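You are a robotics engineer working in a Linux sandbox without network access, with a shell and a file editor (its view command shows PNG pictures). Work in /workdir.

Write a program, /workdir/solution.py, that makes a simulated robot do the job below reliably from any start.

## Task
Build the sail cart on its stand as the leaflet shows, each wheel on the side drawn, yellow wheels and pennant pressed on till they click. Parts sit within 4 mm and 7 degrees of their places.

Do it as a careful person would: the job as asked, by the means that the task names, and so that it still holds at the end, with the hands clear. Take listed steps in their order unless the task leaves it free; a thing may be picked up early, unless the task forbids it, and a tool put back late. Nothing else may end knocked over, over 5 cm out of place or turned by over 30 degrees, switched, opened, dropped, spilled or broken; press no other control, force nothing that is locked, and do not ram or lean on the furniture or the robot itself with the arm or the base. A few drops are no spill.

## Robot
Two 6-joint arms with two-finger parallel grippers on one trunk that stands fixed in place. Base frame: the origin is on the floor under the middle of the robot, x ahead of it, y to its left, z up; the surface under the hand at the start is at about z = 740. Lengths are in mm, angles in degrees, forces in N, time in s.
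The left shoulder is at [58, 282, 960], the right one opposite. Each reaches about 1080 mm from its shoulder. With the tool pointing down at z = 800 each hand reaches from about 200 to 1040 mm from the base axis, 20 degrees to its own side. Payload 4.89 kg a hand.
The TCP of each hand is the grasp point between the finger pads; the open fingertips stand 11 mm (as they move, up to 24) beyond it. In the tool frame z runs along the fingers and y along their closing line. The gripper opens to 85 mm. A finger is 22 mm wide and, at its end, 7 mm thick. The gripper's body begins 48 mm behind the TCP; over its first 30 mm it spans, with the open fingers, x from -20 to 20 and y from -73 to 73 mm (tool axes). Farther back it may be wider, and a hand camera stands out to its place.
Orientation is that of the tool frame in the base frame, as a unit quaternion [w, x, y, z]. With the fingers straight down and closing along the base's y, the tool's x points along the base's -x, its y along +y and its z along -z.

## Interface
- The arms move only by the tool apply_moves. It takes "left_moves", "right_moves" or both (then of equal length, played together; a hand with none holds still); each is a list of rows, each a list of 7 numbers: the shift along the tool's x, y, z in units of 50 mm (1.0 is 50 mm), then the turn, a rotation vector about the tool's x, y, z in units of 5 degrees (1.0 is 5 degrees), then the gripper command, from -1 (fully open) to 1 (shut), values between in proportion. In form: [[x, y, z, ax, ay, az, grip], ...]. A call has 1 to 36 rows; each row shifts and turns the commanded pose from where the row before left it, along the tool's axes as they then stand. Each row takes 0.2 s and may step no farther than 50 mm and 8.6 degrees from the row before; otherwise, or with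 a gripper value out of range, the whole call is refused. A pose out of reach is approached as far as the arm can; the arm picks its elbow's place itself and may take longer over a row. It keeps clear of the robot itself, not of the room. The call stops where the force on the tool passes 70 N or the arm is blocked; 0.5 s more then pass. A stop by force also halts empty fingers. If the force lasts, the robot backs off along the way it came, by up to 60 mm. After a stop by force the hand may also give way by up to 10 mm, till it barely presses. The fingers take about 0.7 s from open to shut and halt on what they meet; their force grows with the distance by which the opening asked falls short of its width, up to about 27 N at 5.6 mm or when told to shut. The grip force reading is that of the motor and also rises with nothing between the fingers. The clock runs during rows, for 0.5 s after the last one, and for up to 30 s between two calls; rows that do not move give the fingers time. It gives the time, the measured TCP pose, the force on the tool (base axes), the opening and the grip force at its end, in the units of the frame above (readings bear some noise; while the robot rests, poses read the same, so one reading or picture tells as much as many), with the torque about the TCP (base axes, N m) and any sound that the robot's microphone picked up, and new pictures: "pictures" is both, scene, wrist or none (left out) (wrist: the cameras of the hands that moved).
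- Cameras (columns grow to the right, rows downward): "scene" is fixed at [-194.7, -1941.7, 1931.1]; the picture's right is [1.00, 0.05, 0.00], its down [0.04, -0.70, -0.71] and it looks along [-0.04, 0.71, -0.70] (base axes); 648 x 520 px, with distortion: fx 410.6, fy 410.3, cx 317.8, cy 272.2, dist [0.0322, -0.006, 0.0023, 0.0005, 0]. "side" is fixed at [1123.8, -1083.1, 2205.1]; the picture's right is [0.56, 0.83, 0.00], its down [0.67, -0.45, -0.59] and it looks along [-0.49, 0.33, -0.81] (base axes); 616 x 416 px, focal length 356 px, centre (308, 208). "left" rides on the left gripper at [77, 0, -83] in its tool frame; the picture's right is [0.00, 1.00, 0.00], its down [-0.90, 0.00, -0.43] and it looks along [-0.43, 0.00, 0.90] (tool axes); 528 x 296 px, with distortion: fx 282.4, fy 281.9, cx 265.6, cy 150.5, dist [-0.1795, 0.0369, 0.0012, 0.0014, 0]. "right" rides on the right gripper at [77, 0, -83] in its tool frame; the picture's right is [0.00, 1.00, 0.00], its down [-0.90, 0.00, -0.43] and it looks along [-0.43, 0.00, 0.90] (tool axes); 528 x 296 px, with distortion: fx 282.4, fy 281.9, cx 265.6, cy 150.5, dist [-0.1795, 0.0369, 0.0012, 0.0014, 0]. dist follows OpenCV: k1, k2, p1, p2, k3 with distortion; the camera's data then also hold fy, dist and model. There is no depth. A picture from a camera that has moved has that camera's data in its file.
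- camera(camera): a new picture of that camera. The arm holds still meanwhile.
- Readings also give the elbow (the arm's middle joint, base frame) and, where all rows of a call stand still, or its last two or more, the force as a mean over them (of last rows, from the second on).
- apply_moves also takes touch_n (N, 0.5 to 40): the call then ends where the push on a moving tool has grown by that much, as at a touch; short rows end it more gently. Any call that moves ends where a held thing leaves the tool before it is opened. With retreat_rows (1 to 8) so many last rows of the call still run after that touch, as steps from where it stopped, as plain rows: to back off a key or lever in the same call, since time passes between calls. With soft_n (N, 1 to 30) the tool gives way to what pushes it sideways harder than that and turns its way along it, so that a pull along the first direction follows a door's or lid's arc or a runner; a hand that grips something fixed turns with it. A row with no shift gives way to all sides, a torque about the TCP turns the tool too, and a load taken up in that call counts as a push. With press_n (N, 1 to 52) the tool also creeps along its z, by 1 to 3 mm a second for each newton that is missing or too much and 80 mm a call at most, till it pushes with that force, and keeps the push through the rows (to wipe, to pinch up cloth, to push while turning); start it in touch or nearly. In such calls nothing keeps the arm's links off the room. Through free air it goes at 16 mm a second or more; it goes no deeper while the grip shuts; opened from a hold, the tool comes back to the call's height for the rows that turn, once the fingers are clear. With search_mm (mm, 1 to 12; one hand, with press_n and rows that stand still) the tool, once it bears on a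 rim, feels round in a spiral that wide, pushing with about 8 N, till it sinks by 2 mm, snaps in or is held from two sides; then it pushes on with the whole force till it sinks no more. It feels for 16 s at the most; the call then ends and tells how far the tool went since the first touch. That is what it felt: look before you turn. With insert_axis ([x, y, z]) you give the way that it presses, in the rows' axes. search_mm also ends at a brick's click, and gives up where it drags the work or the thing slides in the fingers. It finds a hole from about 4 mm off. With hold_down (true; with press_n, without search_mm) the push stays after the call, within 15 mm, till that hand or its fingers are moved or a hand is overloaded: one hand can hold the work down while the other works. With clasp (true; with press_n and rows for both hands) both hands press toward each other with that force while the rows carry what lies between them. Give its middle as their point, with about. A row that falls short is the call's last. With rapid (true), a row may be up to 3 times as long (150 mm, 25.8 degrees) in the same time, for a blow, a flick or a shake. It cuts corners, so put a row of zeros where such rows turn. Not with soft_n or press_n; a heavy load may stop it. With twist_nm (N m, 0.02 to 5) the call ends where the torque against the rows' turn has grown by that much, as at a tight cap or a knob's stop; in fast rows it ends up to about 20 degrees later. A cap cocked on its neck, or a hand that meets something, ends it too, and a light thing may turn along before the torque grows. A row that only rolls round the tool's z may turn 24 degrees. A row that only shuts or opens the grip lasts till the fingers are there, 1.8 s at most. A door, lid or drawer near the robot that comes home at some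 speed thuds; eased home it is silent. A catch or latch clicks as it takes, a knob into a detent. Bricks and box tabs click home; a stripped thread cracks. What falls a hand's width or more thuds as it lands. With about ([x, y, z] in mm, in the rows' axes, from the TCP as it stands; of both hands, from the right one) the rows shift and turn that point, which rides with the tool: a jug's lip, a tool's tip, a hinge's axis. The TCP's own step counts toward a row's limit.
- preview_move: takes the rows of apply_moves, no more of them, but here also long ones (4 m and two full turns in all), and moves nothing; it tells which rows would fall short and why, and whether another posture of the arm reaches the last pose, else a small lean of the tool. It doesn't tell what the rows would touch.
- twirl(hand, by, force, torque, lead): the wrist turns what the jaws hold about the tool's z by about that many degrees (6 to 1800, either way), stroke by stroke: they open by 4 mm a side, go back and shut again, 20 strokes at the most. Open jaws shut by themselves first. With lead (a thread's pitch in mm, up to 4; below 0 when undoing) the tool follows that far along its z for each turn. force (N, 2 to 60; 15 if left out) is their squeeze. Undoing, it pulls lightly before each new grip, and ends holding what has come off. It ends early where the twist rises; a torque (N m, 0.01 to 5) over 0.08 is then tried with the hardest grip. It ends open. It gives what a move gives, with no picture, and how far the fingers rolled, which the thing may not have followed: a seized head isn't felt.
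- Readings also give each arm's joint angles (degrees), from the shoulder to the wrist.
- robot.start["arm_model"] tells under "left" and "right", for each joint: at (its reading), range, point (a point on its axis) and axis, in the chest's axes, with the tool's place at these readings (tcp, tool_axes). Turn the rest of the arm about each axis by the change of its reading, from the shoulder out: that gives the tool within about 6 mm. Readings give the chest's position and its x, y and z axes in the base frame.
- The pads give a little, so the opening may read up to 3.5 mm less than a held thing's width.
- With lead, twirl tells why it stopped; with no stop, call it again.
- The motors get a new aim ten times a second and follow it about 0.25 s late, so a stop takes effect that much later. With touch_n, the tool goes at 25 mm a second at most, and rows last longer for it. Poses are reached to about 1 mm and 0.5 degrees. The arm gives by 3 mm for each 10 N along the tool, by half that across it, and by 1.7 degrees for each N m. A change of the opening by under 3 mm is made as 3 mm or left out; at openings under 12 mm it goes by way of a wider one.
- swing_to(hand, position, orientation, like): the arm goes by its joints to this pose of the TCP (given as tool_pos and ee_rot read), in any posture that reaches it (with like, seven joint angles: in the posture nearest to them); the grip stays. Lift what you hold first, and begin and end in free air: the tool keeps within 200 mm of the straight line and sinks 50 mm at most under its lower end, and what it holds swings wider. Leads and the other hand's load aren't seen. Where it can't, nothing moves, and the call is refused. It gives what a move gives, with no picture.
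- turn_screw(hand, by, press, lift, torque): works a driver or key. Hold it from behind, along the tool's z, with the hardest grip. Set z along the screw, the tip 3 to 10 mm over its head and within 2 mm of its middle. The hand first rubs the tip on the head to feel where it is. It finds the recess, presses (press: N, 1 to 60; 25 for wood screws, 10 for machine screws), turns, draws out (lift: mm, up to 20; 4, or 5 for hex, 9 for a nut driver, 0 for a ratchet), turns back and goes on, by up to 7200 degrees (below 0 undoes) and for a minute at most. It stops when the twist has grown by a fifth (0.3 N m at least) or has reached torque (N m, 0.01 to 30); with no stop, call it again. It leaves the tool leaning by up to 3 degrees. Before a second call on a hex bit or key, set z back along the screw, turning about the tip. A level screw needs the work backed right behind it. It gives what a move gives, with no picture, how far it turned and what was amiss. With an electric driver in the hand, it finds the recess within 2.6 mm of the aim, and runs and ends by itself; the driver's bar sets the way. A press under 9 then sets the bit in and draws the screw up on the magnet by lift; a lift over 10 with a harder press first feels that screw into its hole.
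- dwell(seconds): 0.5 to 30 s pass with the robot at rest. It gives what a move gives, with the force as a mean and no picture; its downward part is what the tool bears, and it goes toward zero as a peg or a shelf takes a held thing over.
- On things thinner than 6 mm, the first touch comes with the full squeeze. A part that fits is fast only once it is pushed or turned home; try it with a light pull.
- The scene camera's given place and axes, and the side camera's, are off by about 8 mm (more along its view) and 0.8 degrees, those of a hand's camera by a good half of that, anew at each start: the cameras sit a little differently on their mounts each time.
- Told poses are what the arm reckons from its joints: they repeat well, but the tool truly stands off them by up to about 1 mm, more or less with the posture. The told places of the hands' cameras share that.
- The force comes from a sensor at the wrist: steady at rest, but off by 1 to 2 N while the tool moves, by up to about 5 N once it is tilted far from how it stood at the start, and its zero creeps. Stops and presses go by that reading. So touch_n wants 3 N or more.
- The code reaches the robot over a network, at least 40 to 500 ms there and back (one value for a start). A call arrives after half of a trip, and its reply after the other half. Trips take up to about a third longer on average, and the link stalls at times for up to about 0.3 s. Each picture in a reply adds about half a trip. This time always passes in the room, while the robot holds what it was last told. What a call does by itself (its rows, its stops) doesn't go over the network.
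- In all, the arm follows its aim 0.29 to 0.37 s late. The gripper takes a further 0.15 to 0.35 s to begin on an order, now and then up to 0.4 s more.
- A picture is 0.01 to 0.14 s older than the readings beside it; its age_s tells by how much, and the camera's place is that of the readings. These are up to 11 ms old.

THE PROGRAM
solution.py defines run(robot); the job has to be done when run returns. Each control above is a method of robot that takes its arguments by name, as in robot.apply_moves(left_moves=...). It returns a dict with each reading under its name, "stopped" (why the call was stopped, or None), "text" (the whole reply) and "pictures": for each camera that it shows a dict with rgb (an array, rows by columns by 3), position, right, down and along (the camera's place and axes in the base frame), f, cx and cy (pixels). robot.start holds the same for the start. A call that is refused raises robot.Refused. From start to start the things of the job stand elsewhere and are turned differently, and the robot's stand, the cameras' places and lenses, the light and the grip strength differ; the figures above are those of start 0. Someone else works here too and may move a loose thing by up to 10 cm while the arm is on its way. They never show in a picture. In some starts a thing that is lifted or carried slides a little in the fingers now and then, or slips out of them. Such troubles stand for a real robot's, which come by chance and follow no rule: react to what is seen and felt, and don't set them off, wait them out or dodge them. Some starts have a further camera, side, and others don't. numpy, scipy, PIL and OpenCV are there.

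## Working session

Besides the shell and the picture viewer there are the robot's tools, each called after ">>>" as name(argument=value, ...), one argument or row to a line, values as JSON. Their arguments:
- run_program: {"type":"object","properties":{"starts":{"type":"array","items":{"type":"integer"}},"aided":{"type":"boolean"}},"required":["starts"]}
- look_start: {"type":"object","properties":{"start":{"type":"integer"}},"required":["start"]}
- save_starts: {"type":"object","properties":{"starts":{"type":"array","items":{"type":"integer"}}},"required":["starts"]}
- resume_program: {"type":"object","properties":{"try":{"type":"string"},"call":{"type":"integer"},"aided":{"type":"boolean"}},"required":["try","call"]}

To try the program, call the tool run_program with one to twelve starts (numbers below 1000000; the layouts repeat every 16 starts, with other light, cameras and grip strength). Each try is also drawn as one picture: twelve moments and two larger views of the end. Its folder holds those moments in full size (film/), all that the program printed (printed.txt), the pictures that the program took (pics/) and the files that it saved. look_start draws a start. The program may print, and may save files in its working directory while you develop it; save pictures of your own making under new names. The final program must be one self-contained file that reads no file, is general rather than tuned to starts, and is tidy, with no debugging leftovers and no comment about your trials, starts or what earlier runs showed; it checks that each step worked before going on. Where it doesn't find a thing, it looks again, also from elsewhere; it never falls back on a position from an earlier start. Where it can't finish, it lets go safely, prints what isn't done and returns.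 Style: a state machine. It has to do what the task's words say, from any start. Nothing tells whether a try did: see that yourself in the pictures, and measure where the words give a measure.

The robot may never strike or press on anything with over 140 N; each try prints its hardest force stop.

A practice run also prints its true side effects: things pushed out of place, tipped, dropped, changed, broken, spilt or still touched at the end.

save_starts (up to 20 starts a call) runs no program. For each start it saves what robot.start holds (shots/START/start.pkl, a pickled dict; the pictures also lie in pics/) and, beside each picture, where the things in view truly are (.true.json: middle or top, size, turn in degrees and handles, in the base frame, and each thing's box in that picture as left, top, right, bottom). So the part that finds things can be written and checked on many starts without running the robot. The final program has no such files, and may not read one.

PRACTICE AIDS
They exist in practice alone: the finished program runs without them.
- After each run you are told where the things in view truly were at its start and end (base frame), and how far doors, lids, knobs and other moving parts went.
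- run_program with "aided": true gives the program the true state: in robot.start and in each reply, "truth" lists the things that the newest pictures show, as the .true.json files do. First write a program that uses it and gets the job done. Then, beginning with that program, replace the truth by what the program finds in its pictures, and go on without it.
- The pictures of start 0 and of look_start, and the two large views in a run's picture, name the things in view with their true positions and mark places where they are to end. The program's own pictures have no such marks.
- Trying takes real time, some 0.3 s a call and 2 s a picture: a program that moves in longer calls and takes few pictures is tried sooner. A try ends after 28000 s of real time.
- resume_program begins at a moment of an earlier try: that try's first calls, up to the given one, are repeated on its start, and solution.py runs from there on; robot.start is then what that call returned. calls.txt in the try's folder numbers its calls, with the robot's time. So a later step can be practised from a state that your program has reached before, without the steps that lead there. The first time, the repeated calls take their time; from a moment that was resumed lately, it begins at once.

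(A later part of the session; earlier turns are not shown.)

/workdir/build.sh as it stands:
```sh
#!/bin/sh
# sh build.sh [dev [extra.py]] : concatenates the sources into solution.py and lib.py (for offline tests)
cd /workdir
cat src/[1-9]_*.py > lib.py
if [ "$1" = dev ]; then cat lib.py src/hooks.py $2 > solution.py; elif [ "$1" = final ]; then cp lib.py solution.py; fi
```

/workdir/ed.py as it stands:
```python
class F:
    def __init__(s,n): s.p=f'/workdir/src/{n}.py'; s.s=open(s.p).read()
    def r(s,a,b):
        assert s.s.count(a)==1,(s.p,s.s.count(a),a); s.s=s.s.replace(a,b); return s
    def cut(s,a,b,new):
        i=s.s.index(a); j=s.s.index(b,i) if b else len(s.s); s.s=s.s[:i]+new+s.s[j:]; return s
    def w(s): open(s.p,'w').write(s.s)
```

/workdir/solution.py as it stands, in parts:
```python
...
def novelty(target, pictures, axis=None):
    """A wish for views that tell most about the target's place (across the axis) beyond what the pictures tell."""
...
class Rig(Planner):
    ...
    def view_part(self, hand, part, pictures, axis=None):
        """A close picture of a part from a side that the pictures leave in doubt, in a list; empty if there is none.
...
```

```bash
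cd /workdir; cat src/7_rig.py
```

```text
# ---------------------------------------------------------------- moving and looking

class Rig(Planner):
    """The robot in its world: plays paths, works the fingers, takes pictures and keeps track of the parts."""

    def __init__(self, robot):
        super().__init__(robot.start)
        self.robot, self.heard = robot, ''

    def call(self, paths, **options):
        """One call of apply_moves that takes the hands through these poses; gives the reply."""
        reply = self.robot.apply_moves(**{hand.name + '_moves': hand.rows(poses) for hand, poses in paths.items()}, **options)
        for hand in self.hands:
            hand.read(reply)
            if hand in paths:
                hand.aim = hand.pose if reply['stopped'] or 'press_n' in options else paths[hand][-1]
        self.heard += str(reply.get('heard'))
        for hand in self.hands:
            part, why = self.held(hand), reply['stopped'] or ''
            if part and (hand.opening < 0.3 * part.grasp.width or 'left the tool' in why and hand.name + ' hand' in why):
                part.lose()
                raise Trouble(f'the {part.kind.name} left the fingers')
        return reply

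    def can_follow(self, hand, path):
        """Asks the robot whether the arm can keep to a path."""
        rows = path and hand.rows(path[::-1][::len(path) // 36 + 1][::-1])
        return not rows or 'short by' not in self.robot.preview_move(**{hand.name + '_moves': rows})['text']

    def play(self, hand, poses, **options):
        """Moves the hand through poses in free air; half of what it ends off by is made up for in the next move."""
        poses, off = [*poses, poses[-1]] if len(poses) else [], 0
        for i in range(0, len(poses), 36):
            stopped = self.call({hand: poses[i:i + 36]}, **options)['stopped']
            off = norm((hand.pose - hand.aim)[:3, 3])
            if stopped or off > (8 if i + 36 >= len(poses) else 15):
                hand.aim = hand.pose
                raise Trouble(stopped or f'the {hand.name} hand fell short')
        hand.aim = hand.pose if off > 3 else line(hand.aim, hand.pose, 2)[0]

    def slide(self, hand, goal, stride=15., **options):
        """Moves the hand straight to the goal."""
        self.play(hand, leg(hand, hand.aim, goal, stride), **options)

    def ease(self, hand, poses):
        """Feels the way through the poses with a load, which may have slid in the fingers; at a touch it backs off and looks at it."""
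        part, start = self.held(hand), hand.aim
        try:
            self.play(hand, [T for A, B in zip([start, *poses], poses) for T in leg(hand, A, B, 2.5)], touch_n=6)
        except Trouble:
            self.slide(hand, start)
            if part.carrier:
                self.sight(part, [self.snap(hand)])
            raise

    def reach(self, hand, goal):
        """Takes the hand to the goal through free air, gently at the end if it holds a part; tells whether there was a way."""
        path = self.route(hand, goal)
        path = self.route(hand, goal, 1.5) if path is None else path
        if path is None:
            return False
        hand.refuge, brisk = None, len(path)
        while self.held(hand) and brisk and norm(untwist(inv(goal) @ path[brisk - 1])) < 25:
            brisk -= 1
        self.play(hand, path[:brisk])
        if brisk < len(path):
            self.ease(hand, path[brisk:])
        return True

    def go_home(self, hand):
        """Takes the hand to its resting place, or as far towards it as it can get."""
        for _ in range(3):
            if norm(hand.aim[:3, 3] - hand.home[:3, 3]) < 5 or self.reach(hand, hand.home):
                return
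            shifts = [40 * Z - 60 * X, 80 * Z, 80 * SIDE[hand.name] * Y, -40 * hand.aim[:3, 2], -40 * X, 25 * Z]
            if not any(self.reach(hand, moved(hand.aim, shift)) for shift in shifts):
                return

    def travel(self, hand, goal):
        """Takes the hand to the goal; if there is no way, the hands draw back first."""
        other = self.other(hand)
        if not self.reach(hand, goal):
            self.go_home(hand)
            if not self.held(other):
                self.go_home(other)
            if not self.reach(hand, goal):
                raise Trouble(f'no free way for the {hand.name} hand')

    def fingers(self, hand, opening):
        order = float(np.clip(1 - 2 * opening / 85, -1, 1))
        if order != hand.order:
            hand.order = order
            self.call({hand: [hand.aim]})

    def ready(self, hand, opening):
        """Sets an empty hand's opening where the fingers have room for it."""
        other = self.other(hand)
        for width in np.linspace(np.clip(hand.opening, 0, 85), opening, 4)[1:]:
            if clearance(gripper(round(width)), hand.pose[None], [*self.obstacles(), (other.shape, other.pose)])[0] < 2:
                self.go_home(hand)
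        self.fingers(hand, opening)

    def snap(self, hand, data=None):
        data = data or self.robot.camera(camera=hand.name)['pictures'][hand.name]
        return Picture(data, hand.camera, [(h.shape, h.pose) for h in self.hands])

    def look(self, hand, points, subjects, wish, distances=(160, 200, 260)):
        """A picture of the points from the best place that the hand can get to; None if there is none."""
        path = self.way_to_view(hand, points, subjects, wish, distances)
        if path is not None:
            hand.refuge = None
            self.play(hand, path)
            return self.snap(hand)

    def find_cart(self, pictures):
        """The chassis' pose from pictures of cameras not yet calibrated; None if it isn't in them."""
        best, found = 0.6, None
        for picture in pictures:
            for pixel, area, _ in sorted(blobs(picture, 'wood', 0), key=lambda blob: -blob[1])[:3]:
                place = picture.on_level(pixel, DECK_Z - 10)
                if area * (norm(place - picture.eye) / picture.f) ** 2 > 2500:
                    windows = [Window(picture, CART, place, 60, [])]
                    for T in candidates(CART, windows, place, attitudes(CART, [Z]), BOARD_Z, 3):
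                        merit, T = refine(CART, [picture], windows, T, (15, 15, 3, 1, 1, 10), [])
                        if merit > best:
                            best, found = merit, level(T)
        return found

    def calibrate(self, hand):
        """Views the chassis from all sides, and fits its pose, the camera's mount and its colour cast."""
        def variety(views):
            alike = [np.einsum('nij,ij->n', views[:, :3, :3], picture.view[:3, :3]) for picture in pictures]
            return np.max(alike, 0) + np.abs(views[:, 2, 2] + 0.7) if pictures else 6 * views[:, 2, 2]

        self.go_home(self.other(hand))
        pictures, T = [], self.cart.stand
        while len(pictures) < 5:
            picture = self.look(hand, apply(T, CHASSIS.cloud[::90]), [self.cart], variety, (190, 230))
            T = T if pictures or picture is None else self.find_cart([picture])
            if picture is None or T is None:
                raise Trouble('the chassis cannot be viewed')
            pictures.append(picture)
            cart = Unknown(pose((*T[:2, 3], DECK_Z), T[:3, :3]), (8, 8, 0.6, 0.15, 0.15, 2))
            share = fit(pictures, [(CHASSIS_ON_STAND, cart)], (), (14, 10, 6, 4, 2.5, 1.5, 1.5), True)[0]
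            T = cart.value
        if share < 0.6:
            raise Trouble('the camera could not be calibrated')
        board = apply(T, np.mgrid[-200:200:12, -130:130:12, -48:-47].reshape(3, -1).T)
        colours = [p.rgb[tuple(p.project(board[p.shows(board, self.things(), 8)]).astype(int).T[::-1])] for p in pictures]
        hand.camera.gain = hand.camera.gain * BOARD_RGB / np.median(np.vstack(colours), 0)
        return T

    def agree_on_cart(self, poses):
        """Sets the cart midway between where the two arms reckon it, and notes how far off each is."""
        self.cart = Cart(level(line(*poses, 2)[0]))
        for hand, T in zip(self.hands, poses):
            shift = self.cart.pose[:3, 3] - T[:3, 3]
            hand.camera.offset, hand.pose, hand.aim = hand.camera.offset + shift, moved(hand.pose, shift), moved(hand.aim, shift)

    def nearer_hand(self, place):
        return min(self.hands, key=lambda hand: norm(place - shoulder(hand.name)))

    def overviews(self, spots, slant=-Z):
        """Wide pictures of the table round spots in the stand's frame, each by the nearer hand."""
        pictures = []
        for spot in spots:
            points = apply(self.cart.stand, np.mgrid[-200:201:100, -60:61:60, -48:-47].reshape(3, -1).T + (*spot, 0))
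            hand = self.nearer_hand(points.mean(0))
            self.go_home(self.other(hand))
            self.ready(hand, 85)
            pictures.append(self.look(hand, points, [self.cart, *self.parts], lambda views: angle(views[:, :3, 2], slant) / 15, (290,)))
        return [picture for picture in pictures if picture]

    def best_pictures(self, kind, place, pictures, bodies):
        """Up to three of the pictures that show a place well and from different sides."""
        points = place + box(*[(-1, 1)] * 3) * min(kind.shape.radius / 2, 20) * (1, 1, 0.3)
        shares = {picture: picture.shows(points, bodies).mean() for picture in pictures}
        chosen, pictures = [], [picture for picture in pictures if shares[picture] > 0.4]
        while pictures and len(chosen) < 3:
            wish = novelty(place, chosen)
            chosen.append(min(pictures, key=lambda picture: wish(picture.view[None])[0] - 3 * shares[picture]))
            pictures.remove(chosen[-1])
        return chosen

    def sightings(self, kind, pictures):
        """Places on the table where the pictures show a kind's colour that nothing known explains, the likeliest first."""
        usual = sum(solid.volume for solid in kind.shape.solids if solid.colour == kind.colour) ** (2 / 3) * 1.5
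        usual, places, things = {SAIL: 3000, BEAD: 130}.get(kind, usual), [], self.things()
        leaflet = self.cart.stand @ pose(40 * self.surveyed * Y)
        for picture in pictures:
            explained = picture.cover(things, lambda solid, _: solid.colour in (kind.colour, 'wood', 'timber', 'brown', None))
            for pixel, area, length in blobs(picture, kind.colour, cv2.dilate(explained, np.ones((5, 5)))):
                place = picture.on_level(pixel, BOARD_Z + 8)
                scale, slant = norm(place - picture.eye) / picture.f, picture.ray(pixel) @ picture.view[:3, 2]
                size = area * scale ** 2 * slant ** 3 / usual
                near = gaps(place, [(TABLE, self.cart.stand)], 30) < 22 and gaps(place + 25 * Z, [(LEAFLET, leaflet)]) > 0
                if near and 0.15 < size < 4 and length * scale * slant ** 2 < 2.2 * kind.shape.radius:
                    places.append((place, 1 / (1 + np.log(size) ** 2)))
        groups = []
        while places:
            close = [[(q, w) for q, w in places if norm(p - q) < 5 + kind.shape.radius / 2] for p, _ in places]
            members, weights = zip(*max(close, key=lambda group: sum(w for _, w in group)))
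            middle = np.average(members, 0, weights)
            chances = sum(picture.shows(middle[None], things)[0] for picture in pictures)
            groups.append((sum(weights) / (chances + 1), middle))
            places = [(p, w) for p, w in places if not any(p is q for q in members)]
        return [middle for _, middle in sorted(groups, key=lambda group: -group[0])]

    def identify(self, pictures):
        """Finds the missing parts in the pictures, as far as they show."""
        for kind, home in HOMES.items():
            part, T = next(part for part in self.parts if part.kind is kind), self.cart.stand @ home
            chosen = self.best_pictures(kind, apply(T, kind.centre), pictures, self.things()) if part.place is None else []
            if chosen:
                windows = [Window(picture, kind, apply(T, kind.centre), 10, self.things()) for picture in chosen]
                merit, T = refine(kind, chosen, windows, T, (3, 3, 1, 2, 2, 6), self.things())
                if merit > 0.6:
                    part.put(T)
        for kind in SAIL, AXLE, WHEEL, SEAT, NOSE, MAST, PENNANT, BEAD:
            missing = [part for part in self.parts if part.kind is kind and part.place is None]
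            for part, T in zip(missing, self.finds(kind, pictures, 0.6)):
                part.put(T)

    def finds(self, kind, pictures, least):
        """Yields poses of at least this merit at which the pictures show a part of this kind that isn't known yet."""
        for place in self.sightings(kind, pictures)[:8]:
            chosen = self.best_pictures(kind, place, pictures, self.things())
            if chosen:
                merit, T = recognise(kind, chosen, place, self.things(), self.floors(place))
                if merit > least and (least < 0.5 or clearance(kind.shape, T[None], self.things())[0] > -3):
                    yield T

    def view_part(self, hand, part, pictures, axis=None):
        """A close picture of a part from a side that the pictures leave in doubt, in a list; empty if there is none.

        A part that may lie beside the board is viewed from above, where the board's edge doesn't hide it.
        """
        distances = np.array([160, 200, 260]) + max(part.kind.shape.radius - 45, 0) * 2
        beside, wish = part.carrier is None and TABLE_Z in self.floors(part.centre), novelty(part.centre, pictures, axis)
        picture = self.look(hand, part.points, [part], lambda views: wish(views) + 10 * beside * (views[:, 2, 2] > -0.75), distances)
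        return [picture] if picture else []

    def spread_of(self, part):
        """How far a part may be from where it is thought to be, and the axes in which that is told."""
        if part.carrier in self.hands:
            return (4, 0.5, 4, 1, 10, 1), part.carrier.pose[:3, :3]
        if part.carrier is self.cart:
            return (2, 2, 3, 2, 2, 3), part.pose[:3, :3]
        resting = angle(part.kind.rests, part.pose[2, :3]).min() < 3 or part.kind.is_round and abs(part.pose[2, 2]) < 0.05
        return ((4, 4, 0.6, 0.5, 0.5, 8) if resting else (4, 4, 3, 5, 5, 8)), np.eye(3)

    def sight(self, part, pictures):
        """Corrects a part's pose from the pictures, unless they don't show it there; tells whether they do."""
        kind, bodies, (spread, axes) = part.kind, self.things(part), self.spread_of(part)
        merit, T = relocate(kind, pictures, part.pose, spread, bodies, axes)
        shaded = kind is BEAD and part.carrier is not None
        if merit < 0.66 and not shaded and not part.done:
            rival, other = recognise(kind, pictures, part.centre, bodies, [] if part.carrier else self.floors(part.centre))
            merit, T = (rival, other) if rival > merit + 0.08 else (merit, T)
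        seen = merit > (0.43 if shaded or kind is MAST else 0.55)
        if seen and kind is WHEEL and part.carrier is not self.cart and hole_votes(pictures, T, bodies) < 0:
            T = T @ pose(13 * Z, DOWN)
        if seen:
            part.put(alike(kind, T if part.carrier else self.grounded(kind, T), part.pose), part.carrier)
        return seen

    def still_there(self, part, picture):
        """Whether a new picture leaves it possible that the part is where it was."""
        bodies = self.things(part)
        windows = [Window(picture, part.kind, part.centre, 15, bodies)] * (part.kind is not BEAD)
        return (picture.shows(part.points, bodies).mean() < 0.3
                or refine(part.kind, [picture], windows, part.pose, (0.5,) * 6, bodies)[0] > 0.42)

    def measure_cart(self, pictures):
        """Corrects the chassis' pose, allowing that it may have slid a good way along its stand."""
        best, known = 0.37, self.cart.pose
        found = known
        for shift in 0, -7, 7, -14, 14:
            self.cart.pose = level(known) @ pose(shift * X)
            cart = Unknown(self.cart.pose, (4, 1, 0.6, 1, 1, 1.5))
            share = fit(pictures, [(CHASSIS, cart)], self.things(self.cart), (12, 8, 5, 3, 2, 1.5))[0]
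            if share > best + 0.03:
                best, found = share, cart.value
        self.cart.pose = found

    def measure(self, pictures, part):
        """Corrects the poses of a fitted part, or a held one and what it goes on, and of the chassis; tells whether it shows."""
        base, aloft = part.base if part.carrier in self.hands else None, part.kind in (SAIL, PENNANT)
        if not aloft:
            self.measure_cart(pictures)
        if part.kind is PENNANT:
            mast, sail = self.parts[-3:-1]
            self.sight(sail, pictures)
            mast.put(sail.pose @ inv(sail.goal) @ mast.goal, self.cart)
        elif base:
            self.sight(base, pictures)
        if not self.sight(part, pictures):
            return False
        parts, unknowns = [part] + [base] * bool(base), [Unknown(self.cart.pose, (1, 1, 0.6, 0.5, 0.5, 0.5))]
        for each in parts:
            spread, axes = self.spread_of(each)
            unknowns.append(Unknown(each.pose, np.minimum(spread, 0.5 if each.done else 10), pose(each.centre, axes)))
        shapes = [CHASSIS] + [each.kind.shape for each in parts]
        fit(pictures, list(zip(shapes, unknowns)), self.things(self.cart, *parts), (3, 2, 1.5, 1.5))
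        self.cart.pose = self.cart.pose if aloft else unknowns[0].value
        for each, unknown in zip(parts, unknowns[1:]):
            each.put(unknown.value, each.carrier)
        return True

    def feel(self, hand, goal, force, stride):
        """Moves the hand straight to the goal till it meets this force; tells whether it did."""
        count = int(np.clip(norm(goal[:3, 3] - hand.aim[:3, 3]) / stride, 1, 34))
        return bool(self.call({hand: [*line(hand.aim, goal, count), goal]}, touch_n=force)['stopped'])

    def settle(self, hand, goal, way):
        """Brings the hand onto the goal to a fraction of a millimetre across the way, by short steps along it."""
        for gap in 3.6, 2.4, 1.2, 0, 1.2, 0, 1.2, 0:
            self.slide(hand, moved(goal, -gap * way))
            if not gap and norm(np.cross(way, (goal - hand.pose)[:3, 3])) < 0.25:
                break
```

```bash
cd /workdir; cat src/6_grasp.py
```

```text
# ---------------------------------------------------------------- choosing grasps, hand-overs and places to put things

STANDOFF, HOVER, HAND_OVER_COST = 38., 9., 3.
Choice = namedtuple('Choice', 'cost hand grasp tool')
HandOver = namedtuple('HandOver', 'cost giver taker tool place')


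def lean(tools):
    return angle(tools[..., :3, 2], -Z)


def inward(part, target):
    """The way that a part goes in to its target."""
    return target[:3, 2] * np.sign(part.kind.travel)


def cheapest(choices):
    return min(choices, key=lambda choice: choice.cost, default=None)


def shortlist(choices, count):
    """The cheapest few choices of each family of grasps, for each hand."""
    families = {}
    for choice in sorted(choices, key=lambda choice: choice.cost):
        families.setdefault((choice.hand, choice.grasp.family), []).append(choice)
    return [choice for family in families.values() for choice in family[:count]]


def gap_between(giver, taker, relative, least):
    """The gap between two grippers, shut to these widths, as one comes to the relative poses and the other leaves."""
    gap = clearance(gripper(taker), relative, [(gripper(giver), np.eye(4))], 3)
    for back in 0, 14, STANDOFF:
        for mover, stayer, poses in (taker, giver, relative), (giver, taker, inv(relative)):
            ok = gap > least
            gap[ok] = np.minimum(gap[ok], clearance(gripper(spread(mover, 5)), backed(poses[ok], back), [(gripper(stayer), np.eye(4))], 3))
    return gap


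def pairings(kind, givers, takers, least):
    """Yields hand-overs, cheapest first, in which two grasps hold the part together with at least this gap."""
    pairs = [(a, b) for a in givers for b in takers if a.hand is not b.hand]
    if not pairs:
        return
    theirs = kind.spins @ np.array([b.grasp.tool for _, b in pairs])[:, None]
    relative = inv(np.array([a.grasp.tool for a, _ in pairs]))[:, None] @ theirs
    apart = angle(relative[..., :3, 2], Z)
    cost = np.array([a.cost + b.cost for a, b in pairs])[:, None] + HAND_OVER_COST + ((apart - 100) / 60) ** 2
    order = np.argsort(np.where(apart > 58, cost, np.inf), axis=None)[:min((apart > 58).sum(), 3000)]
    widths, waiting = np.array([(a.grasp.width, b.grasp.width) for a, b in pairs]), []
    for start in range(0, len(order), 150):
        i, spin = np.unravel_index(order[start:start + 150], cost.shape)
        waiting.sort(key=lambda found: found.cost)
        while waiting and waiting[0].cost <= cost[i[0], spin[0]]:
            yield waiting.pop(0)
        for both in np.unique(widths[i], axis=0):
            same = (widths[i] == both).all(1)
            for n, k, gap in zip(i[same], spin[same], gap_between(*map(int, both), relative[i[same], spin[same]], least)):
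                if gap > least:
                    waiting.append(HandOver(cost[n, k] + 0.3 * (3 - gap), *pairs[n], theirs[n, k], None))
    yield from sorted(waiting, key=lambda found: found.cost)


class Planner(World):
    """Finds how a part gets from where it is to its goal."""

    def choices(self, frames, grasps, hands, cost_of, gap_of):
        """For each hand and grasp, the cheapest tool pose over the part's frames that has room."""
        if not grasps:
            return []
        found, widths = [], np.array([grasp.width for grasp in grasps])
        tools = frames @ np.array([grasp.tool for grasp in grasps])[:, None]
        lowest = (tools[..., 2, :3] @ gripper(30).points.T).min(-1) + tools[..., 2, 3]
        for hand in hands:
            cost = np.where(lowest > TABLE_Z - 4, cost_of(tools) + strain(hand.name, tools), np.inf)
            cost += np.array([grasp.cost for grasp in grasps])[:, None] + self.whim(cost.shape)
            best = np.full(len(grasps), np.inf)
            for _ in range(min(len(frames), 7)):
                for width in np.unique(widths):
                    i = np.flatnonzero((widths == width) & (cost.min(1) < best - 0.2))
                    k = cost[i].argmin(1)
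                    for n, spin, gap in zip(i, k, gap_of(hand, tools[i, k], int(width)) if len(i) else ()):
                        total = cost[n, spin] + 0.5 * max(3 - gap, 0)
                        if gap > 0.6 and total < best[n]:
                            best[n] = total
                            found.append(Choice(total, hand, grasps[n], tools[n, spin]))
                        cost[n, (spin + np.array([-1, 1])) % len(frames)] += 0.4
                        cost[n, spin] = np.inf
        return list({(choice.hand, id(choice.grasp)): choice for choice in found}.values())

    def sweep(self, hand, stages, bodies, beside=None):
        """The least gap over stages of (tool poses, opening, gap to spare); unless told, the other hand is at rest."""
        least, beside = np.full(len(stages[0][0]), 6.), beside or [(gripper(85), self.other(hand).home)]
        for tools, opening, spare in stages:
            ok = least > 0
            if ok.any():
                least[ok] = np.minimum(least[ok], self.room(hand, tools[ok], gripper(opening), bodies, None, beside) - spare)
        return least

    @staticmethod
    def pick_stages(part, tools, width, opening):
        lift = 35 if part.kind in (MAST, SAIL) else 8
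        return [(tools, width, 0), (moved(tools, lift * Z), width, 0)] + [(backed(tools, d), opening, d / 20) for d in (0, 14, STANDOFF)]

    def fit_stages(self, part, tools, width, short):
        way, length = inward(part, self.target(part)), abs(part.kind.travel) + HOVER
        stages = [(moved(tools, -way * d), width, 0) for d in np.linspace(short, length, int(length / 25) + 2)]
        return stages + [(backed(moved(tools, -way * short), d), spread(width, 4), 0) for d in (0, 14, STANDOFF)]

    def picks(self, part, *ignored):
        """Choices for taking a loose part; where there is no room otherwise, by narrow openings and awkward grasps too."""
        bodies = self.obstacles(part, *ignored)
        for room, limit in (7, AWKWARD), (3, NEVER):
            grasps = [grasp._replace(opening=spread(grasp.width, room)) for grasp in part.kind.grasps if grasp.cost < limit]
            found = self.choices(
                part.pose @ part.kind.spins[:24], grasps, self.hands, lambda tools: (lean(tools) / 50) ** 2,
                lambda hand, tools, width: self.sweep(hand, self.pick_stages(part, tools, width, spread(width, room)), bodies))
            if found:
                break
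        return found

    def fits(self, part, grasps, hands, short=0.):
        """Choices for fitting the part by these grasps, up to so far short; those whose own camera sees the joint come cheaper."""
        target, bodies = self.target(part), self.obstacles(part)
        grasps = [grasp._replace(cost=grasp.cost + grasp.fit_cost) for grasp in grasps if grasp.fit_cost < NEVER]

        def cost_of(tools):
            local = apply(inv(tools @ CAMERA), apply(target, part.kind.mouth) + 4 * inward(part, target))
            framed = (np.abs(local[..., :2]) < local[..., 2:] * (0.9, 0.48)).all(-1)
            return (lean(tools) / 70) ** 2 + 0.8 * ~framed + 0.3 * (np.arange(tools.shape[1]) > 0) * (part.kind is MAST)

        return self.choices(target @ part.kind.spins, grasps, hands, cost_of,
                            lambda hand, tools, width: self.sweep(hand, self.fit_stages(part, tools, width, short), bodies))

    def presses(self, hands, part, middle, way, depth, run_up, beside=None, opening=0):
        """Choices, cheapest first, for the fingertips to push a part so deep, in line with this middle."""
        rear = ((apply(part.pose, part.kind.shape.points) - middle) @ way).min()
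        frames = pose(middle + rear * way, turn_onto(Z, way) @ turn(Z, np.arange(0, 360, 15)))

        def gap_of(hand, tools, _):
            before = self.sweep(hand, [(moved(tools, -way * d), opening, -3) for d in (2, run_up)], self.obstacles(), beside)
            stages = [(moved(tools, way * d), opening, 0) for d in np.linspace(depth, 0, int(depth / 15) + 1, endpoint=False)]
            return np.minimum(before, self.sweep(hand, stages, self.obstacles(part), beside))

        grasps = [grasp._replace(opening=opening) for grasp in PRESSES]
        return sorted(self.choices(frames, grasps, hands, lambda tools: (lean(tools) / 60) ** 2, gap_of), key=lambda choice: choice.cost)

    def nudges(self, part):
        """Yields pushes along the floor, as (way, length, choices), that bring a cornered part into the open, or nearer to it."""
        bodies, lowest = self.obstacles(part), apply(part.pose, part.kind.shape.points)[:, 2].min()
        middle, options, lesser = np.append(part.centre[:2], lowest + 8), [], []
        near = self.things(part) + [(BOARD, self.cart.stand)] * int(lowest < TABLE_Z + 5)
        for way in turn(Z, np.arange(0, 360, 15)) @ X:
            room = clearance(part.kind.shape, moved(part.pose, np.outer(np.arange(0, 61, 5), way) + 2 * Z), bodies)
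            for length in 10, 20, 35, 60:
                end = middle + way * length
                if room[:length // 5 + 1].min() >= min(room[0], 0) and gaps(end + 25 * way, [(TABLE, self.cart.stand)], 30) < 22:
                    options.append((length / 5 - gaps(end + np.outer((0, 15, 30), Z), near, 45).min(), way, length))
        for i in np.argsort([cost for cost, _, _ in options] + 8 * self.whim(len(options))):
            _, way, length = options[i]
            choices, ghost = self.presses(self.hands, part, middle, way, length, 4), Part(part.kind, part.goal)
            ghost.put(moved(part.pose, way * length))
            if choices and self.picks(ghost, part):
                yield way, length, choices
            elif choices:
                lesser.append((way, length, choices))
        yield from lesser

    def meeting(self, part, plan):
        """A pose for the part, low over free board or where it is now, at which the hand-over has room; or None."""
        _, giver, taker, tool, _ = plan
        spots = np.array([(x, y, z) for x in (-270, -210, -150, 150, 220) for y in (-70, -10, 50) for z in (45, 70, 100, 140, 190)], float)
        spots = np.vstack([spots, [(x, -110, z) for x in (-70, 0, 70) for z in (70, 100, 140, 190)]])
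        turned = SIGHTS[::2] @ giver.grasp.tool[:3, :3].T
        places = apply(self.cart.stand, spots - 48 * Z)
        detour = norm(places - part.centre) + norm(places - self.target(part)[:3, 3])
        spot_cost = spots[:, 2] / 60 + np.maximum(-spots[:, 1], 0) / 80 + (detour - detour.min()) / 400
        turn_cost = (angle(SIGHTS[::2, :, 2], -Z) / 80) ** 4 + (angle(turned @ tool[:3, 2], -Z) / 80) ** 4
        turned, turn_cost = turned[turn_cost < 3], turn_cost[turn_cost < 3]
        poses = pose(places[:, None] - turned @ part.kind.centre, turned).reshape(-1, 4, 4)
        cost = (spot_cost[:, None] + turn_cost).ravel() + self.whim(len(poses))
        if part.carrier is giver.hand:
            poses, cost = np.vstack([poses, [part.pose]]), np.append(cost, 0)
        A, B = poses @ giver.grasp.tool, poses @ tool
        cost += strain(giver.hand.name, A) + strain(taker.hand.name, B)
        order, bodies = np.argsort(cost)[:min(np.isfinite(cost).sum(), 1500)], self.obstacles(part)
        for start in range(0, len(order), 100):
            i = order[start:start + 100]
            for hand, tools, width in (giver.hand, A, giver.grasp.width), (taker.hand, B, taker.grasp.width):
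                i = i[self.sweep(hand, [(backed(tools[i], d), spread(width), 0) for d in (0, STANDOFF)], bodies) > 5.9]
            for n in i[clearance(part.kind.shape, poses[i], bodies, 20) > 15][:12]:
                tools, beside = backed(B[n], np.array([12, STANDOFF])), [(gripper(giver.grasp.width), A[n])]
                if self.room(taker.hand, tools, gripper(taker.grasp.width), [], None, beside).min() > -0.5:
                    return poses[n]

    def hand_over_plan(self, part, givers, takers, limit=np.inf):
        """The cheapest hand-over that has a meeting place and costs less than the limit; or None."""
        for plan in islice(pairings(part.kind, givers, takers, -0.5 if part.carrier in self.hands else 1.2), 6):
            place = self.meeting(part, plan) if plan.cost < limit else None
            if place is not None:
                return plan._replace(place=place)

    def chain(self, part, starts, direct, finishes):
        """Of the starts, the one to take, and the hand-over that follows it, if any; None if none leads to the goal."""
        starts, finishes, start = shortlist(starts, 4), shortlist(finishes, 3), cheapest(direct)
        plan = self.hand_over_plan(part, starts, finishes, start.cost if start else np.inf)
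        if plan or start:
            return (plan.giver, plan) if plan else (start, None)
        relays = [Choice(grasp.cost + abs(np.sin(2 * np.arccos(np.clip(grasp.tool[2, 2], -1, 1)))), self.other(hand), grasp, None)
                  for grasp in part.kind.grasps for hand in {finish.hand for finish in finishes}]
        relays = [(relay, next(pairings(part.kind, [relay], finishes, 1.2), None)) for relay in shortlist(relays, 4)]
        plan = self.hand_over_plan(part, starts, [relay._replace(cost=onward.cost) for relay, onward in relays if onward])
        return plan and (plan.giver, plan)

    def plan_pick(self, part, *ignored):
        """The pick that begins the cheapest way to the part's goal; None if there is none."""
        starts, finishes = self.picks(part, *ignored), self.fits(part, part.kind.grasps, self.hands)
        costs = {(choice.hand, choice.grasp.tool.tobytes()): choice.cost for choice in finishes}
        direct = [start._replace(cost=start.cost + costs[key]) for start in starts
                  for key in [(start.hand, start.grasp.tool.tobytes())] if key in costs]
        found = starts and finishes and self.chain(part, starts, direct, finishes)
        return found[0] if found else None

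    def plan_carry(self, part):
        """For a held part, the choice to fit it by and no hand-over, or its grasp and the next hand-over; or None."""
        hand, grasp = part.carrier, part.grasp._replace(tool=inv(part.place))
        direct = self.fits(part, [grasp], [hand]) or part.kind is BEAD and self.fits(part, [grasp], [hand], 7)
        if direct:
            return direct[0], None
        return self.chain(part, [Choice(0, hand, grasp, hand.pose)], [], self.fits(part, part.kind.grasps, self.hands))

    def parking(self, part, zones):
        """The best way to set a held part down on free board outside the zones, upright if it can be; None if there is none."""
        hand, kind, grasp = part.carrier, part.kind, part.grasp._replace(tool=inv(part.place))
        bodies, spots = self.obstacles(part), apply(self.cart.stand, np.mgrid[-390:391:20, -130:131:20, -48:-47].reshape(3, -1).T)
        space = gaps(spots + 4 * Z, [*self.things(part), *zones], 120) - min(kind.shape.radius, 45)
        cost = norm(spots - part.centre) / 200 + np.maximum(45 - space, 0) / 10 + np.where(space > 8, 0, np.inf)
        ups = [turn(Z, around) @ up for up in kind.rests[kind in (MAST, SAIL):]
               for around in (range(0, 360, 15) if kind.is_round and abs(up[2]) < 0.99 else [0])]
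        turned = np.vstack([turn(Z, np.arange(0, 360, 15)) @ turn_onto(up, Z) for up in [*ups, part.pose[2, :3]]])
        depths = [((kind.centre - points) @ turned[:, 2].T).max(0) for points in (kind.shape.points, apply(grasp.tool, hand.shape.points))]
        fall = np.maximum(depths[1] + 1 - depths[0], 0)
        turn_cost = np.where(fall < 15, fall / 3, np.inf) + 2 * (turned[:, 2, 2] < 0.9) + 4 * (np.arange(len(turned)) >= 24 * len(ups))
        for spot in spots[np.argsort(cost)[:min(np.isfinite(cost).sum(), 60):4]]:
            frames = pose(spot + np.outer(depths[0] + fall + 0.8, Z) - turned @ kind.centre, turned)
            tools = frames @ grasp.tool
            cost = turn_cost + (lean(tools) / 50) ** 2 + strain(hand.name, tools) + angle(tools[:, :3, 0], hand.aim[:3, 0]) / 180
            i = np.argsort(cost)[:min(np.isfinite(cost).sum(), 120)]
            i = i[self.sweep(hand, self.pick_stages(part, tools[i], grasp.width, spread(grasp.width, 4)), bodies) > 0]
            i = i[clearance(kind.shape, moved(frames[i], 3 * Z), [*self.things(part), *zones]) > 2]
            if len(i):
                return tools[i[0]]
```

```bash
cd /workdir; cat src/2_models.py; grep -n "def novelty" -A14 src/*.py
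```

```text
# ---------------------------------------------------------------- the hand, the board and the parts

TABLE_Z, BOARD_Z, DECK_Z = 740., 751., 799.
CAMERA = pose((77, 0, -83), turn(Y, -25.5) @ turn(Z, 90))
DOWN = turn(Y, 180)
ACROSS = turn(X, -90)


def fingertip(opening):
    """How far the fingertips stand beyond the TCP."""
    return np.sqrt(57.3 ** 2 - (opening / 2 - 5.1) ** 2) - 32.8


def link(half_width, radius, *joints):
    return np.vstack([ring(radius, 0, 8)[:, [2, 0, 1]] + (x, y, z) for y, z in joints for x in (-half_width, half_width)])


@lru_cache(None)
def pads(opening):
    h, t = opening / 2, fingertip(opening)
    return Shape([Solid(box((-11, 11), (s * h, s * (h + 6.7)), (t - 37.5, t))) for s in (-1, 1)])


@lru_cache(None)
def knuckles(opening):
    h, t = opening / 2, fingertip(opening)
    crank = np.radians(34) - np.arcsin((h - 5.1) / 57.3)
    drive = (30.6 + 31.7 * np.cos(crank), 31.7 * np.sin(crank) - 83.5)
    pieces = [(box((-7.5, 7.5), (h + 6.7, h + 13.5), (t - 40, t - 4)), 3.),
              (link(14, 6.5, (h + 7.7, t - 45), (h + 25.6, t - 50.8), drive, (30.6, -83.5)), 6.),
              (link(19.5, 6, (h + 7.7, t - 45), (13.2, -77.5)), 6.)]
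    return Shape([Solid(points * (1, s, 1), grain=grain) for points, grain in pieces for s in (-1, 1)])


HOUSING = [Solid(np.vstack([box((-20, 20), (-20, 20), [-48]), box((-20, 20), (-43, 43), (-72, -95))]), grain=6.),
           Solid(lathe(12, (39, -82), (40, -200)), grain=12.),
           Solid(box((-57, -35), (-20, 20), (-123, -82)), grain=8.),
           Solid(apply(CAMERA, box((-18, 18), (-14, 14), (-33, -4))), grain=6.),
           Solid(link(6, 6, (35, -124), (78, -104))[:, [1, 0, 2]], grain=8.)]


@lru_cache(None)
def gripper(opening):
    return Shape(pads(opening).solids + knuckles(opening).solids + HOUSING)


def spread(width, room=7):
    """The opening with which the fingers go round a thing of this width."""
    return int(max(round(width + 2 * room), 16))


# The cart's frame lies in the middle of the deck's top, x towards the nose, y to the yellow wheels' side.
AXLE_X, AXLE_Z, SEAT_X, NOSE_X, MAST_X, MAST_Z = (60., -60.), -18., -50., 68., 18., -10.
DECK = Solid(box((-90, 90), (-22, 22), (-12, 0)), 'wood')
SOCKET = Solid(box((6, 30), (-12, 12), (0, 12)), 'brown')
TUBES = [Solid(lathe(20, (6.5, -28), (6.5, 28)) @ ACROSS.T + (x, 0, AXLE_Z), 'teal') for x in AXLE_X]
CHASSIS = Shape([DECK, SOCKET, *TUBES],
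                [(rectangle((13.75, 22.25), (-4.25, 4.25), 12), Z), (rectangle((-60.3, -39.7), (-5.25, 5.25), 0), Z),
                 (rectangle((62.75, 73.25), (-10.3, 10.3), 0), Z)])
STAND = Shape([Solid(box((-40, 40), (-30, 30), (-48, -7)), 'wood')])
CHASSIS_ON_STAND = Shape(CHASSIS.solids + STAND.solids, CHASSIS.rims)
BOARD = Shape([Solid(box((-420, 420), (-170, 170), (-59, -48)))])
TABLE = Shape([Solid(box((-640, 640), (-210, 600), (-100, -59)))])
HOLDERS = Shape([Solid(box((173, 207), (-94, -66), (-48, -38)), 'wood'), Solid(box((256, 284), (-97, -63), (-48, -38)), 'wood'),
                 Solid(box((177, 203), (87, 113), (-48, -27)), 'wood')])
PINS = Shape([Solid(box((x - r, x + r), (y - r, y + r), (-48, top)), 'wood')
              for x, y, r, top in [(355, -80, 2.5, -41), (-297, 30, 2.5, -41), (-350, 30, 2.5, -41), (310, 70, 4, -20)]])
LABEL = Shape([Solid(box((-57, 57), (-168, -145), (-49, -47.9)), 'white')])
LEAFLET = Shape([Solid(np.vstack([box((-350, 350), (190, 450), [-59]), box((-350, 350), (300, 370), [210])]))])
WALL = Shape([Solid(box((-760, -635), (-900, 600), (-100, 700)))])


Grasp = namedtuple('Grasp', 'tool width opening cost fit_cost family')


class Kind:
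    """A kind of part: its shape, the colour to find it by, how it goes in, and where it may be gripped.

    It goes in by travel along its own z, and mouth is the point that meets its partner first. A site is (middle of
    the contact, closing axis, width, cost to carry by, cost to fit by, holds), and a hold is (how far the contact
    is behind the fingertips, how far off the pads' middle, cost).
    """

    def __init__(self, name, shape, colour, travel=0., mouth=0., sites=(), turns=1):
        self.name, self.shape, self.colour, self.sites, self.is_round = name, shape, colour, sites, turns > 4
        self.travel, self.mouth = travel, mouth * Z
        self.spins = pose(rotation=turn(Z, np.arange(turns) * 360 / turns))
        self.colours = sorted({solid.colour for solid in shape.solids} - {None})
        self.points = shape.cloud[::len(shape.cloud) // 30]
        self.centre = np.average([s.points.mean(0) for s in shape.solids], 0, [s.volume for s in shape.solids])

    @cached_property
    def rests(self):
        """The directions, in the part's frame, that can point up while it lies still; upright comes first."""
        hull, ups = Solid(self.shape.points), [Z]
        heights = hull.heights(self.centre)
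        for plane, height in sorted(zip(hull.planes, heights), key=lambda face: -face[1]):
            up = -plane[:3]
            up = np.array([np.hypot(*up[:2]), 0, up[2]]) if self.is_round else up
            if hull.heights(self.centre - plane[:3] * height).max() < 0.3 and angle(ups, up).min() > 14:
                ups.append(up)
        return np.array(ups)

    @cached_property
    def grasps(self):
        """The ways to grip the part, leaving out those that differ only by one of its spins."""
        found = []
        for site, (middle, closing, width, carry_cost, fit_cost, holds) in enumerate(self.sites):
            closing = unit(closing)
            first = unit(np.cross(closing, X if abs(closing[1]) > 0.5 else Y))
            for y in (closing,) if len(self.spins) > 1 and not closing[2] else (closing, -closing):
                for z in turn(y, np.arange(0, 360, 15)) @ first:
                    x = np.cross(y, z)
                    for depth, offset, cost in holds:
                        for side in {offset, -offset}:
                            G = pose(middle - z * (fingertip(width) - depth) - x * side, np.c_[x, y, z])
                            cloud = apply(inv(G), self.shape.cloud)
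                            if (gripper(round(width + 3.4)).gaps(cloud, 2).min() > 1.2 and all(
                                    gripper(spread(width)).gaps(cloud + Z * back, 3).min() > 2 for back in (0, 15, 30))):
                                found.append(Grasp(G, round(width), spread(width), carry_cost + cost, fit_cost, (site, depth, offset)))
        return found


def sail_panels():
    x = np.array([-9.4, -0.3, 5.5, 8.5, 8.5, 5.5, -0.3, -9.4])
    low, high = np.linspace(-62.3, 62.3, 8), np.linspace(-44.1, 44.1, 8)
    return [Solid(np.array([[x[k] - t, y[k], z] for k in (i, i + 1) for t in (0, 1.2) for y, z in ((low, 3.5), (high, 100.3))]),
                  'blue' if i % 2 else None) for i in range(7)]


NEVER, AWKWARD = np.inf, 4.
RIM_HOLDS, END_HOLDS, DEEP_HOLD = [(4.5, 0, 0.4), (9, 0, 0), (4.5, 6, 0.8)], [(3, 0, 0), (7, 8.5, 0), (5, 8.5, 0.3)], [(12, 0, 0)]
CART = Kind('chassis', CHASSIS_ON_STAND, 'wood')
AXLE = Kind('axle', Shape([Solid(lathe(36, (25.8, 0.2), (25.8, 12.4)), 'red'), Solid(lathe(20, (6.8, 12.4), (6.8, 25)), 'red'),
                           Solid(lathe(12, (2.5, 25), (2.5, 104)), 'wood')]), 'red', 78.5, 104,
            [((0, 0, 6.3), Y, 52, 0, 0, RIM_HOLDS), *[((0, 0, z), Y, 5, cost, NEVER, DEEP_HOLD) for z, cost in ((48, 0), (68, 0), (88, 0.5))]], 24)
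BEAD = Kind('bead', Shape([Solid(lathe(20, (6.9, 0.4), (6.9, 11.6)), 'white')], [(ring(2.8, 0.4, 12), -Z), (ring(2.8, 11.6, 12), Z)]),
            'white', -22, 0,
            [((0, 0, 6), Y, 14, 0, 0, [(4.5, 0, 0.2), (8, 0, 0), (4.5, 6, 0.6)]), *[((0, 0, z), Y, 14, 0.5, 0, END_HOLDS) for z in (2.5, 9.5)],
             *[((0, 0, 6), (0, y, z), width, AWKWARD, NEVER, [(2, 7, 0)]) for y, z, width in ((0, 1, 12), (1, 2, 16), (1, -2, 16), (2, 1, 17), (2, -1, 17))]], 24)
WHEEL = Kind('yellow wheel', Shape([Solid(lathe(36, (25.9, 0.3), (25.9, 12.7)), 'yellow')], [(ring(2.85, 0.3, 12), -Z)]), 'yellow', -9.5, 0,
             [((0, 0, 6.5), Y, 52, 0, 0, RIM_HOLDS), ((17, 0, 6.5), Z, 13, 0.1, NEVER, [(7, 0, 0)])], 24)
SEAT = Kind('seat', Shape([Solid(box((-18, 18), (-17, 17), (0, 11.7)), 'green'), Solid(box((-10, 10), (-5, 5), (-8.7, 0)), 'green'),
                           Solid(np.vstack([box((-17.7, -10.9), (-17, 17), [11.7]), box((-24, -17.4), (-17, 17), [38])]), 'green')]),
            'green', -9, -9,
            [((-3, 0, 7), Y, 34, 0, 0, [(4.5, 0, 0), (9, 0, 0)]), ((-18.3, 0, 28), (0.97, 0, 0.24), 6.5, 0.6, 0.3, [(8, 0, 0)]),
             ((-17.5, 0, 26), Y, 34, 1.2, 0.3, [(6, 0, 0)]), ((8, 0, 1.5), Z, 20.5, 1.5, NEVER, [(6, 0, 0)])])
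NOSE = Kind('nose', Shape([Solid(np.vstack([box((-16, 7.8), (-19, 19), (0, 18)), box([34.2], (-5, 5), (0, 4.7))]), 'purple'),
                           Solid(box((-4.9, 4.9), (-10, 10), (-9, 0)), 'purple')]), 'purple', -9, -9,
            [((-3, 0, 9), Y, 38, 0, 0, [(6, 0, 0), (11, 0, 0.1)]), ((0, 0, 4.5), Z, 27, 1, NEVER, [(8, 0, 0)]),
             ((9.1, 0, 2.5), X, 50, 3, NEVER, [(5, 0, 0)]), ((0, 0, -5), Y, 20, 1.5, NEVER, [(3, 0, 0), (8, 8, 0)]),
             *[((-4, 0, 9), (0, 38, z), 42, AWKWARD, NEVER, [(6, 0, 0)]) for z in (-18, 18)]])
MAST = Kind('mast', Shape([Solid(np.vstack([box((-4, 4), (-4, 4), (0, 166.5)), box((-3, 3), (-3, 3), [169.8])]), 'timber'),
                           Solid(box((-8, 8), (-8, 8), (36, 47)), 'timber'), Solid(lathe(12, (1.95, 169.8), (1.95, 178)), 'timber')]),
            'timber', MAST_Z - 12, 0,
            [((0, 0, z), Y, 8, cost, 0, [*DEEP_HOLD, (4, 0, 1.5)]) for z, cost in ((16, 1), (70, 0), (105, 0), (150, 0.2))], 4)
SAIL = Kind('sail', Shape([Solid(box((-7.5, 7.5), (-7.5, 7.5), (0, 120)), 'wood'), *sail_panels()],
                          [(rectangle((-4.4, 4.4), (-4.4, 4.4), 120), Z), (rectangle((-4.4, 4.4), (-4.4, 4.4), 0), -Z)]), 'blue', -131, 0,
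            [((0, 0, 112), Y, 15, 0, 0, [(9, 0, 0), (6, 4, 0.3), (12, 4, 0.1)]), ((0, 0, 112), X, 15, 0.3, 0, [(9, 0, 0), (6, 4, 0.3)]),
             *[((-3, 0, z), Y, 15, 1, 0, [(5, 0, 0)]) for z in (30, 70)]])
PENNANT = Kind('pennant', Shape([Solid(lathe(20, (6.9, 0), (6.9, 17), (3.8, 20)), 'orange'),
                                 Solid(np.array([[x, y, z] for y in (-1, 1) for x, z in ((6, 3.5), (6, 18), (32.5, 11))], float), 'orange')],
                                [(ring(2.3, 0, 12), -Z)]), 'orange', -8, 0,
               [((0, 0, 10), Z, 20, 0.5, NEVER, [(4, 0, 0), (4, 5, 0.1)]),
                ((0, 0, 10), Y, 14, 0, 0, [(6, 0, 0), (6, 4.5, 0.2)]), ((15, 0, 11), Y, 2, 0.4, 0, [(5.5, 0, 0), (8, 5.5, 0)])])
HOMES = {SAIL: pose((310, 70, -48), turn(Z, -90)), MAST: pose((190, 100, -48))}
PRESSES = [Grasp(pose(rotation=turn(axis, slant)) @ pose(np.sign(slant) * np.array(edge) - fingertip(0) * Z), 0, 0, 0.5 * (abs(slant) > 50), 0, slant)
           for axis, edge, slants in [(Y, (11, 0, 0), (0, -30, 30, -45, 45, -60, 60, -75, 75, -90, 90)),
                                      *[(X, (x, -6.7, 0), (-90, 90, -60, 60)) for x in (-9, 9)]] for slant in slants]
BEAD.spins = np.vstack([BEAD.spins, BEAD.spins @ pose((0, 0, 12), DOWN)])
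src/5_world.py:303:def novelty(target, pictures, axis=None):
src/5_world.py-304-    """A wish for views that tell most about the target's place (across the axis) beyond what the pictures tell."""
src/5_world.py-305-    def evidence(eyes):
src/5_world.py-306-        sight = unit(target - eyes)
src/5_world.py-307-        return (np.eye(3) - sight[..., None] * sight[..., None, :]) * (170 / norm(target - eyes))[..., None, None] ** 2
src/5_world.py-308-
src/5_world.py-309-    def wish(views):
src/5_world.py-310-        eyes = views[:, :3, 3]
src/5_world.py-311-        repeats = sum(3 * np.exp(-(angle(eyes - target, picture.eye - target) / 20) ** 2) for picture in pictures)
src/5_world.py-312-        return 2 * np.log(np.trace(matters @ inv(known + evidence(eyes)), axis1=1, axis2=2)) + repeats
src/5_world.py-313-
src/5_world.py-314-    known = sum((evidence(picture.eye) for picture in pictures), 0.08 * np.eye(3))
src/5_world.py-315-    matters = np.eye(3) if axis is None else np.eye(3) - 0.9 * np.outer(axis, axis)
src/5_world.py-316-    return wish
```

```bash
cd /workdir; python3 - <<'E'
from ed import F
F('7_rig').r("def view_part(self, hand, part, pictures, axis=None):","def view_part(self, hand, part, pictures):").r("novelty(part.centre, pictures, axis)","novelty(part.centre, pictures)").w()
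E
grep -n "view_part" src/hooks.py; sh build.sh final; python3 -c "import solution; print('ok')"; wc solution.py; grep -n "open(\|pickle\|truth\|os\.\|import " solution.py; python3 -m pyflakes solution.py 2>&1 | head; cp -r src bak/src_024; head -40 solution.py
```

```text
ok
  2193  14983 119590 solution.py
7:from collections import namedtuple
8:from functools import cached_property, lru_cache
9:from itertools import islice, product
11:import cv2
12:import numpy as np
13:from scipy.spatial import ConvexHull
14:from scipy.spatial.transform import Rotation
539:    def open(self):
python3.13: No module named pyflakes
"""Builds the sail cart as its leaflet shows: axles, beads, yellow wheels, seat, nose, mast, sail, pennant.

Every thing is modelled by convex pieces. The hand cameras are calibrated on the chassis, and the models are
fitted to the edges in their pictures. A planner picks grasps, hand-overs and paths that keep clear of the rest.
The state machine at the end of the file runs the steps and checks each. Lengths are in mm, angles in degrees.
"""
from collections import namedtuple
from functools import cached_property, lru_cache
from itertools import islice, product

import cv2
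import numpy as np
from scipy.spatial import ConvexHull
from scipy.spatial.transform import Rotation

# ---------------------------------------------------------------- geometry

X, Y, Z = np.eye(3)


def norm(v):
    return np.linalg.norm(v, axis=-1)


def unit(v):
    return np.asarray(v, float) / (norm(v)[..., None] + 1e-12)


def angle(a, b):
    return np.degrees(np.arccos(np.clip((unit(a) * unit(b)).sum(-1), -1, 1)))


def turn(axis, degrees):
    return Rotation.from_rotvec(np.multiply.outer(degrees, axis), degrees=True).as_matrix()


def turn_onto(a, b):
    """The least turn that takes the direction a to b."""
    axis = np.cross(a, b)
    return turn(unit(axis if norm(axis) > 1e-6 else np.cross(a, (0.6, 0.8, 0.1))), angle(a, b))
```

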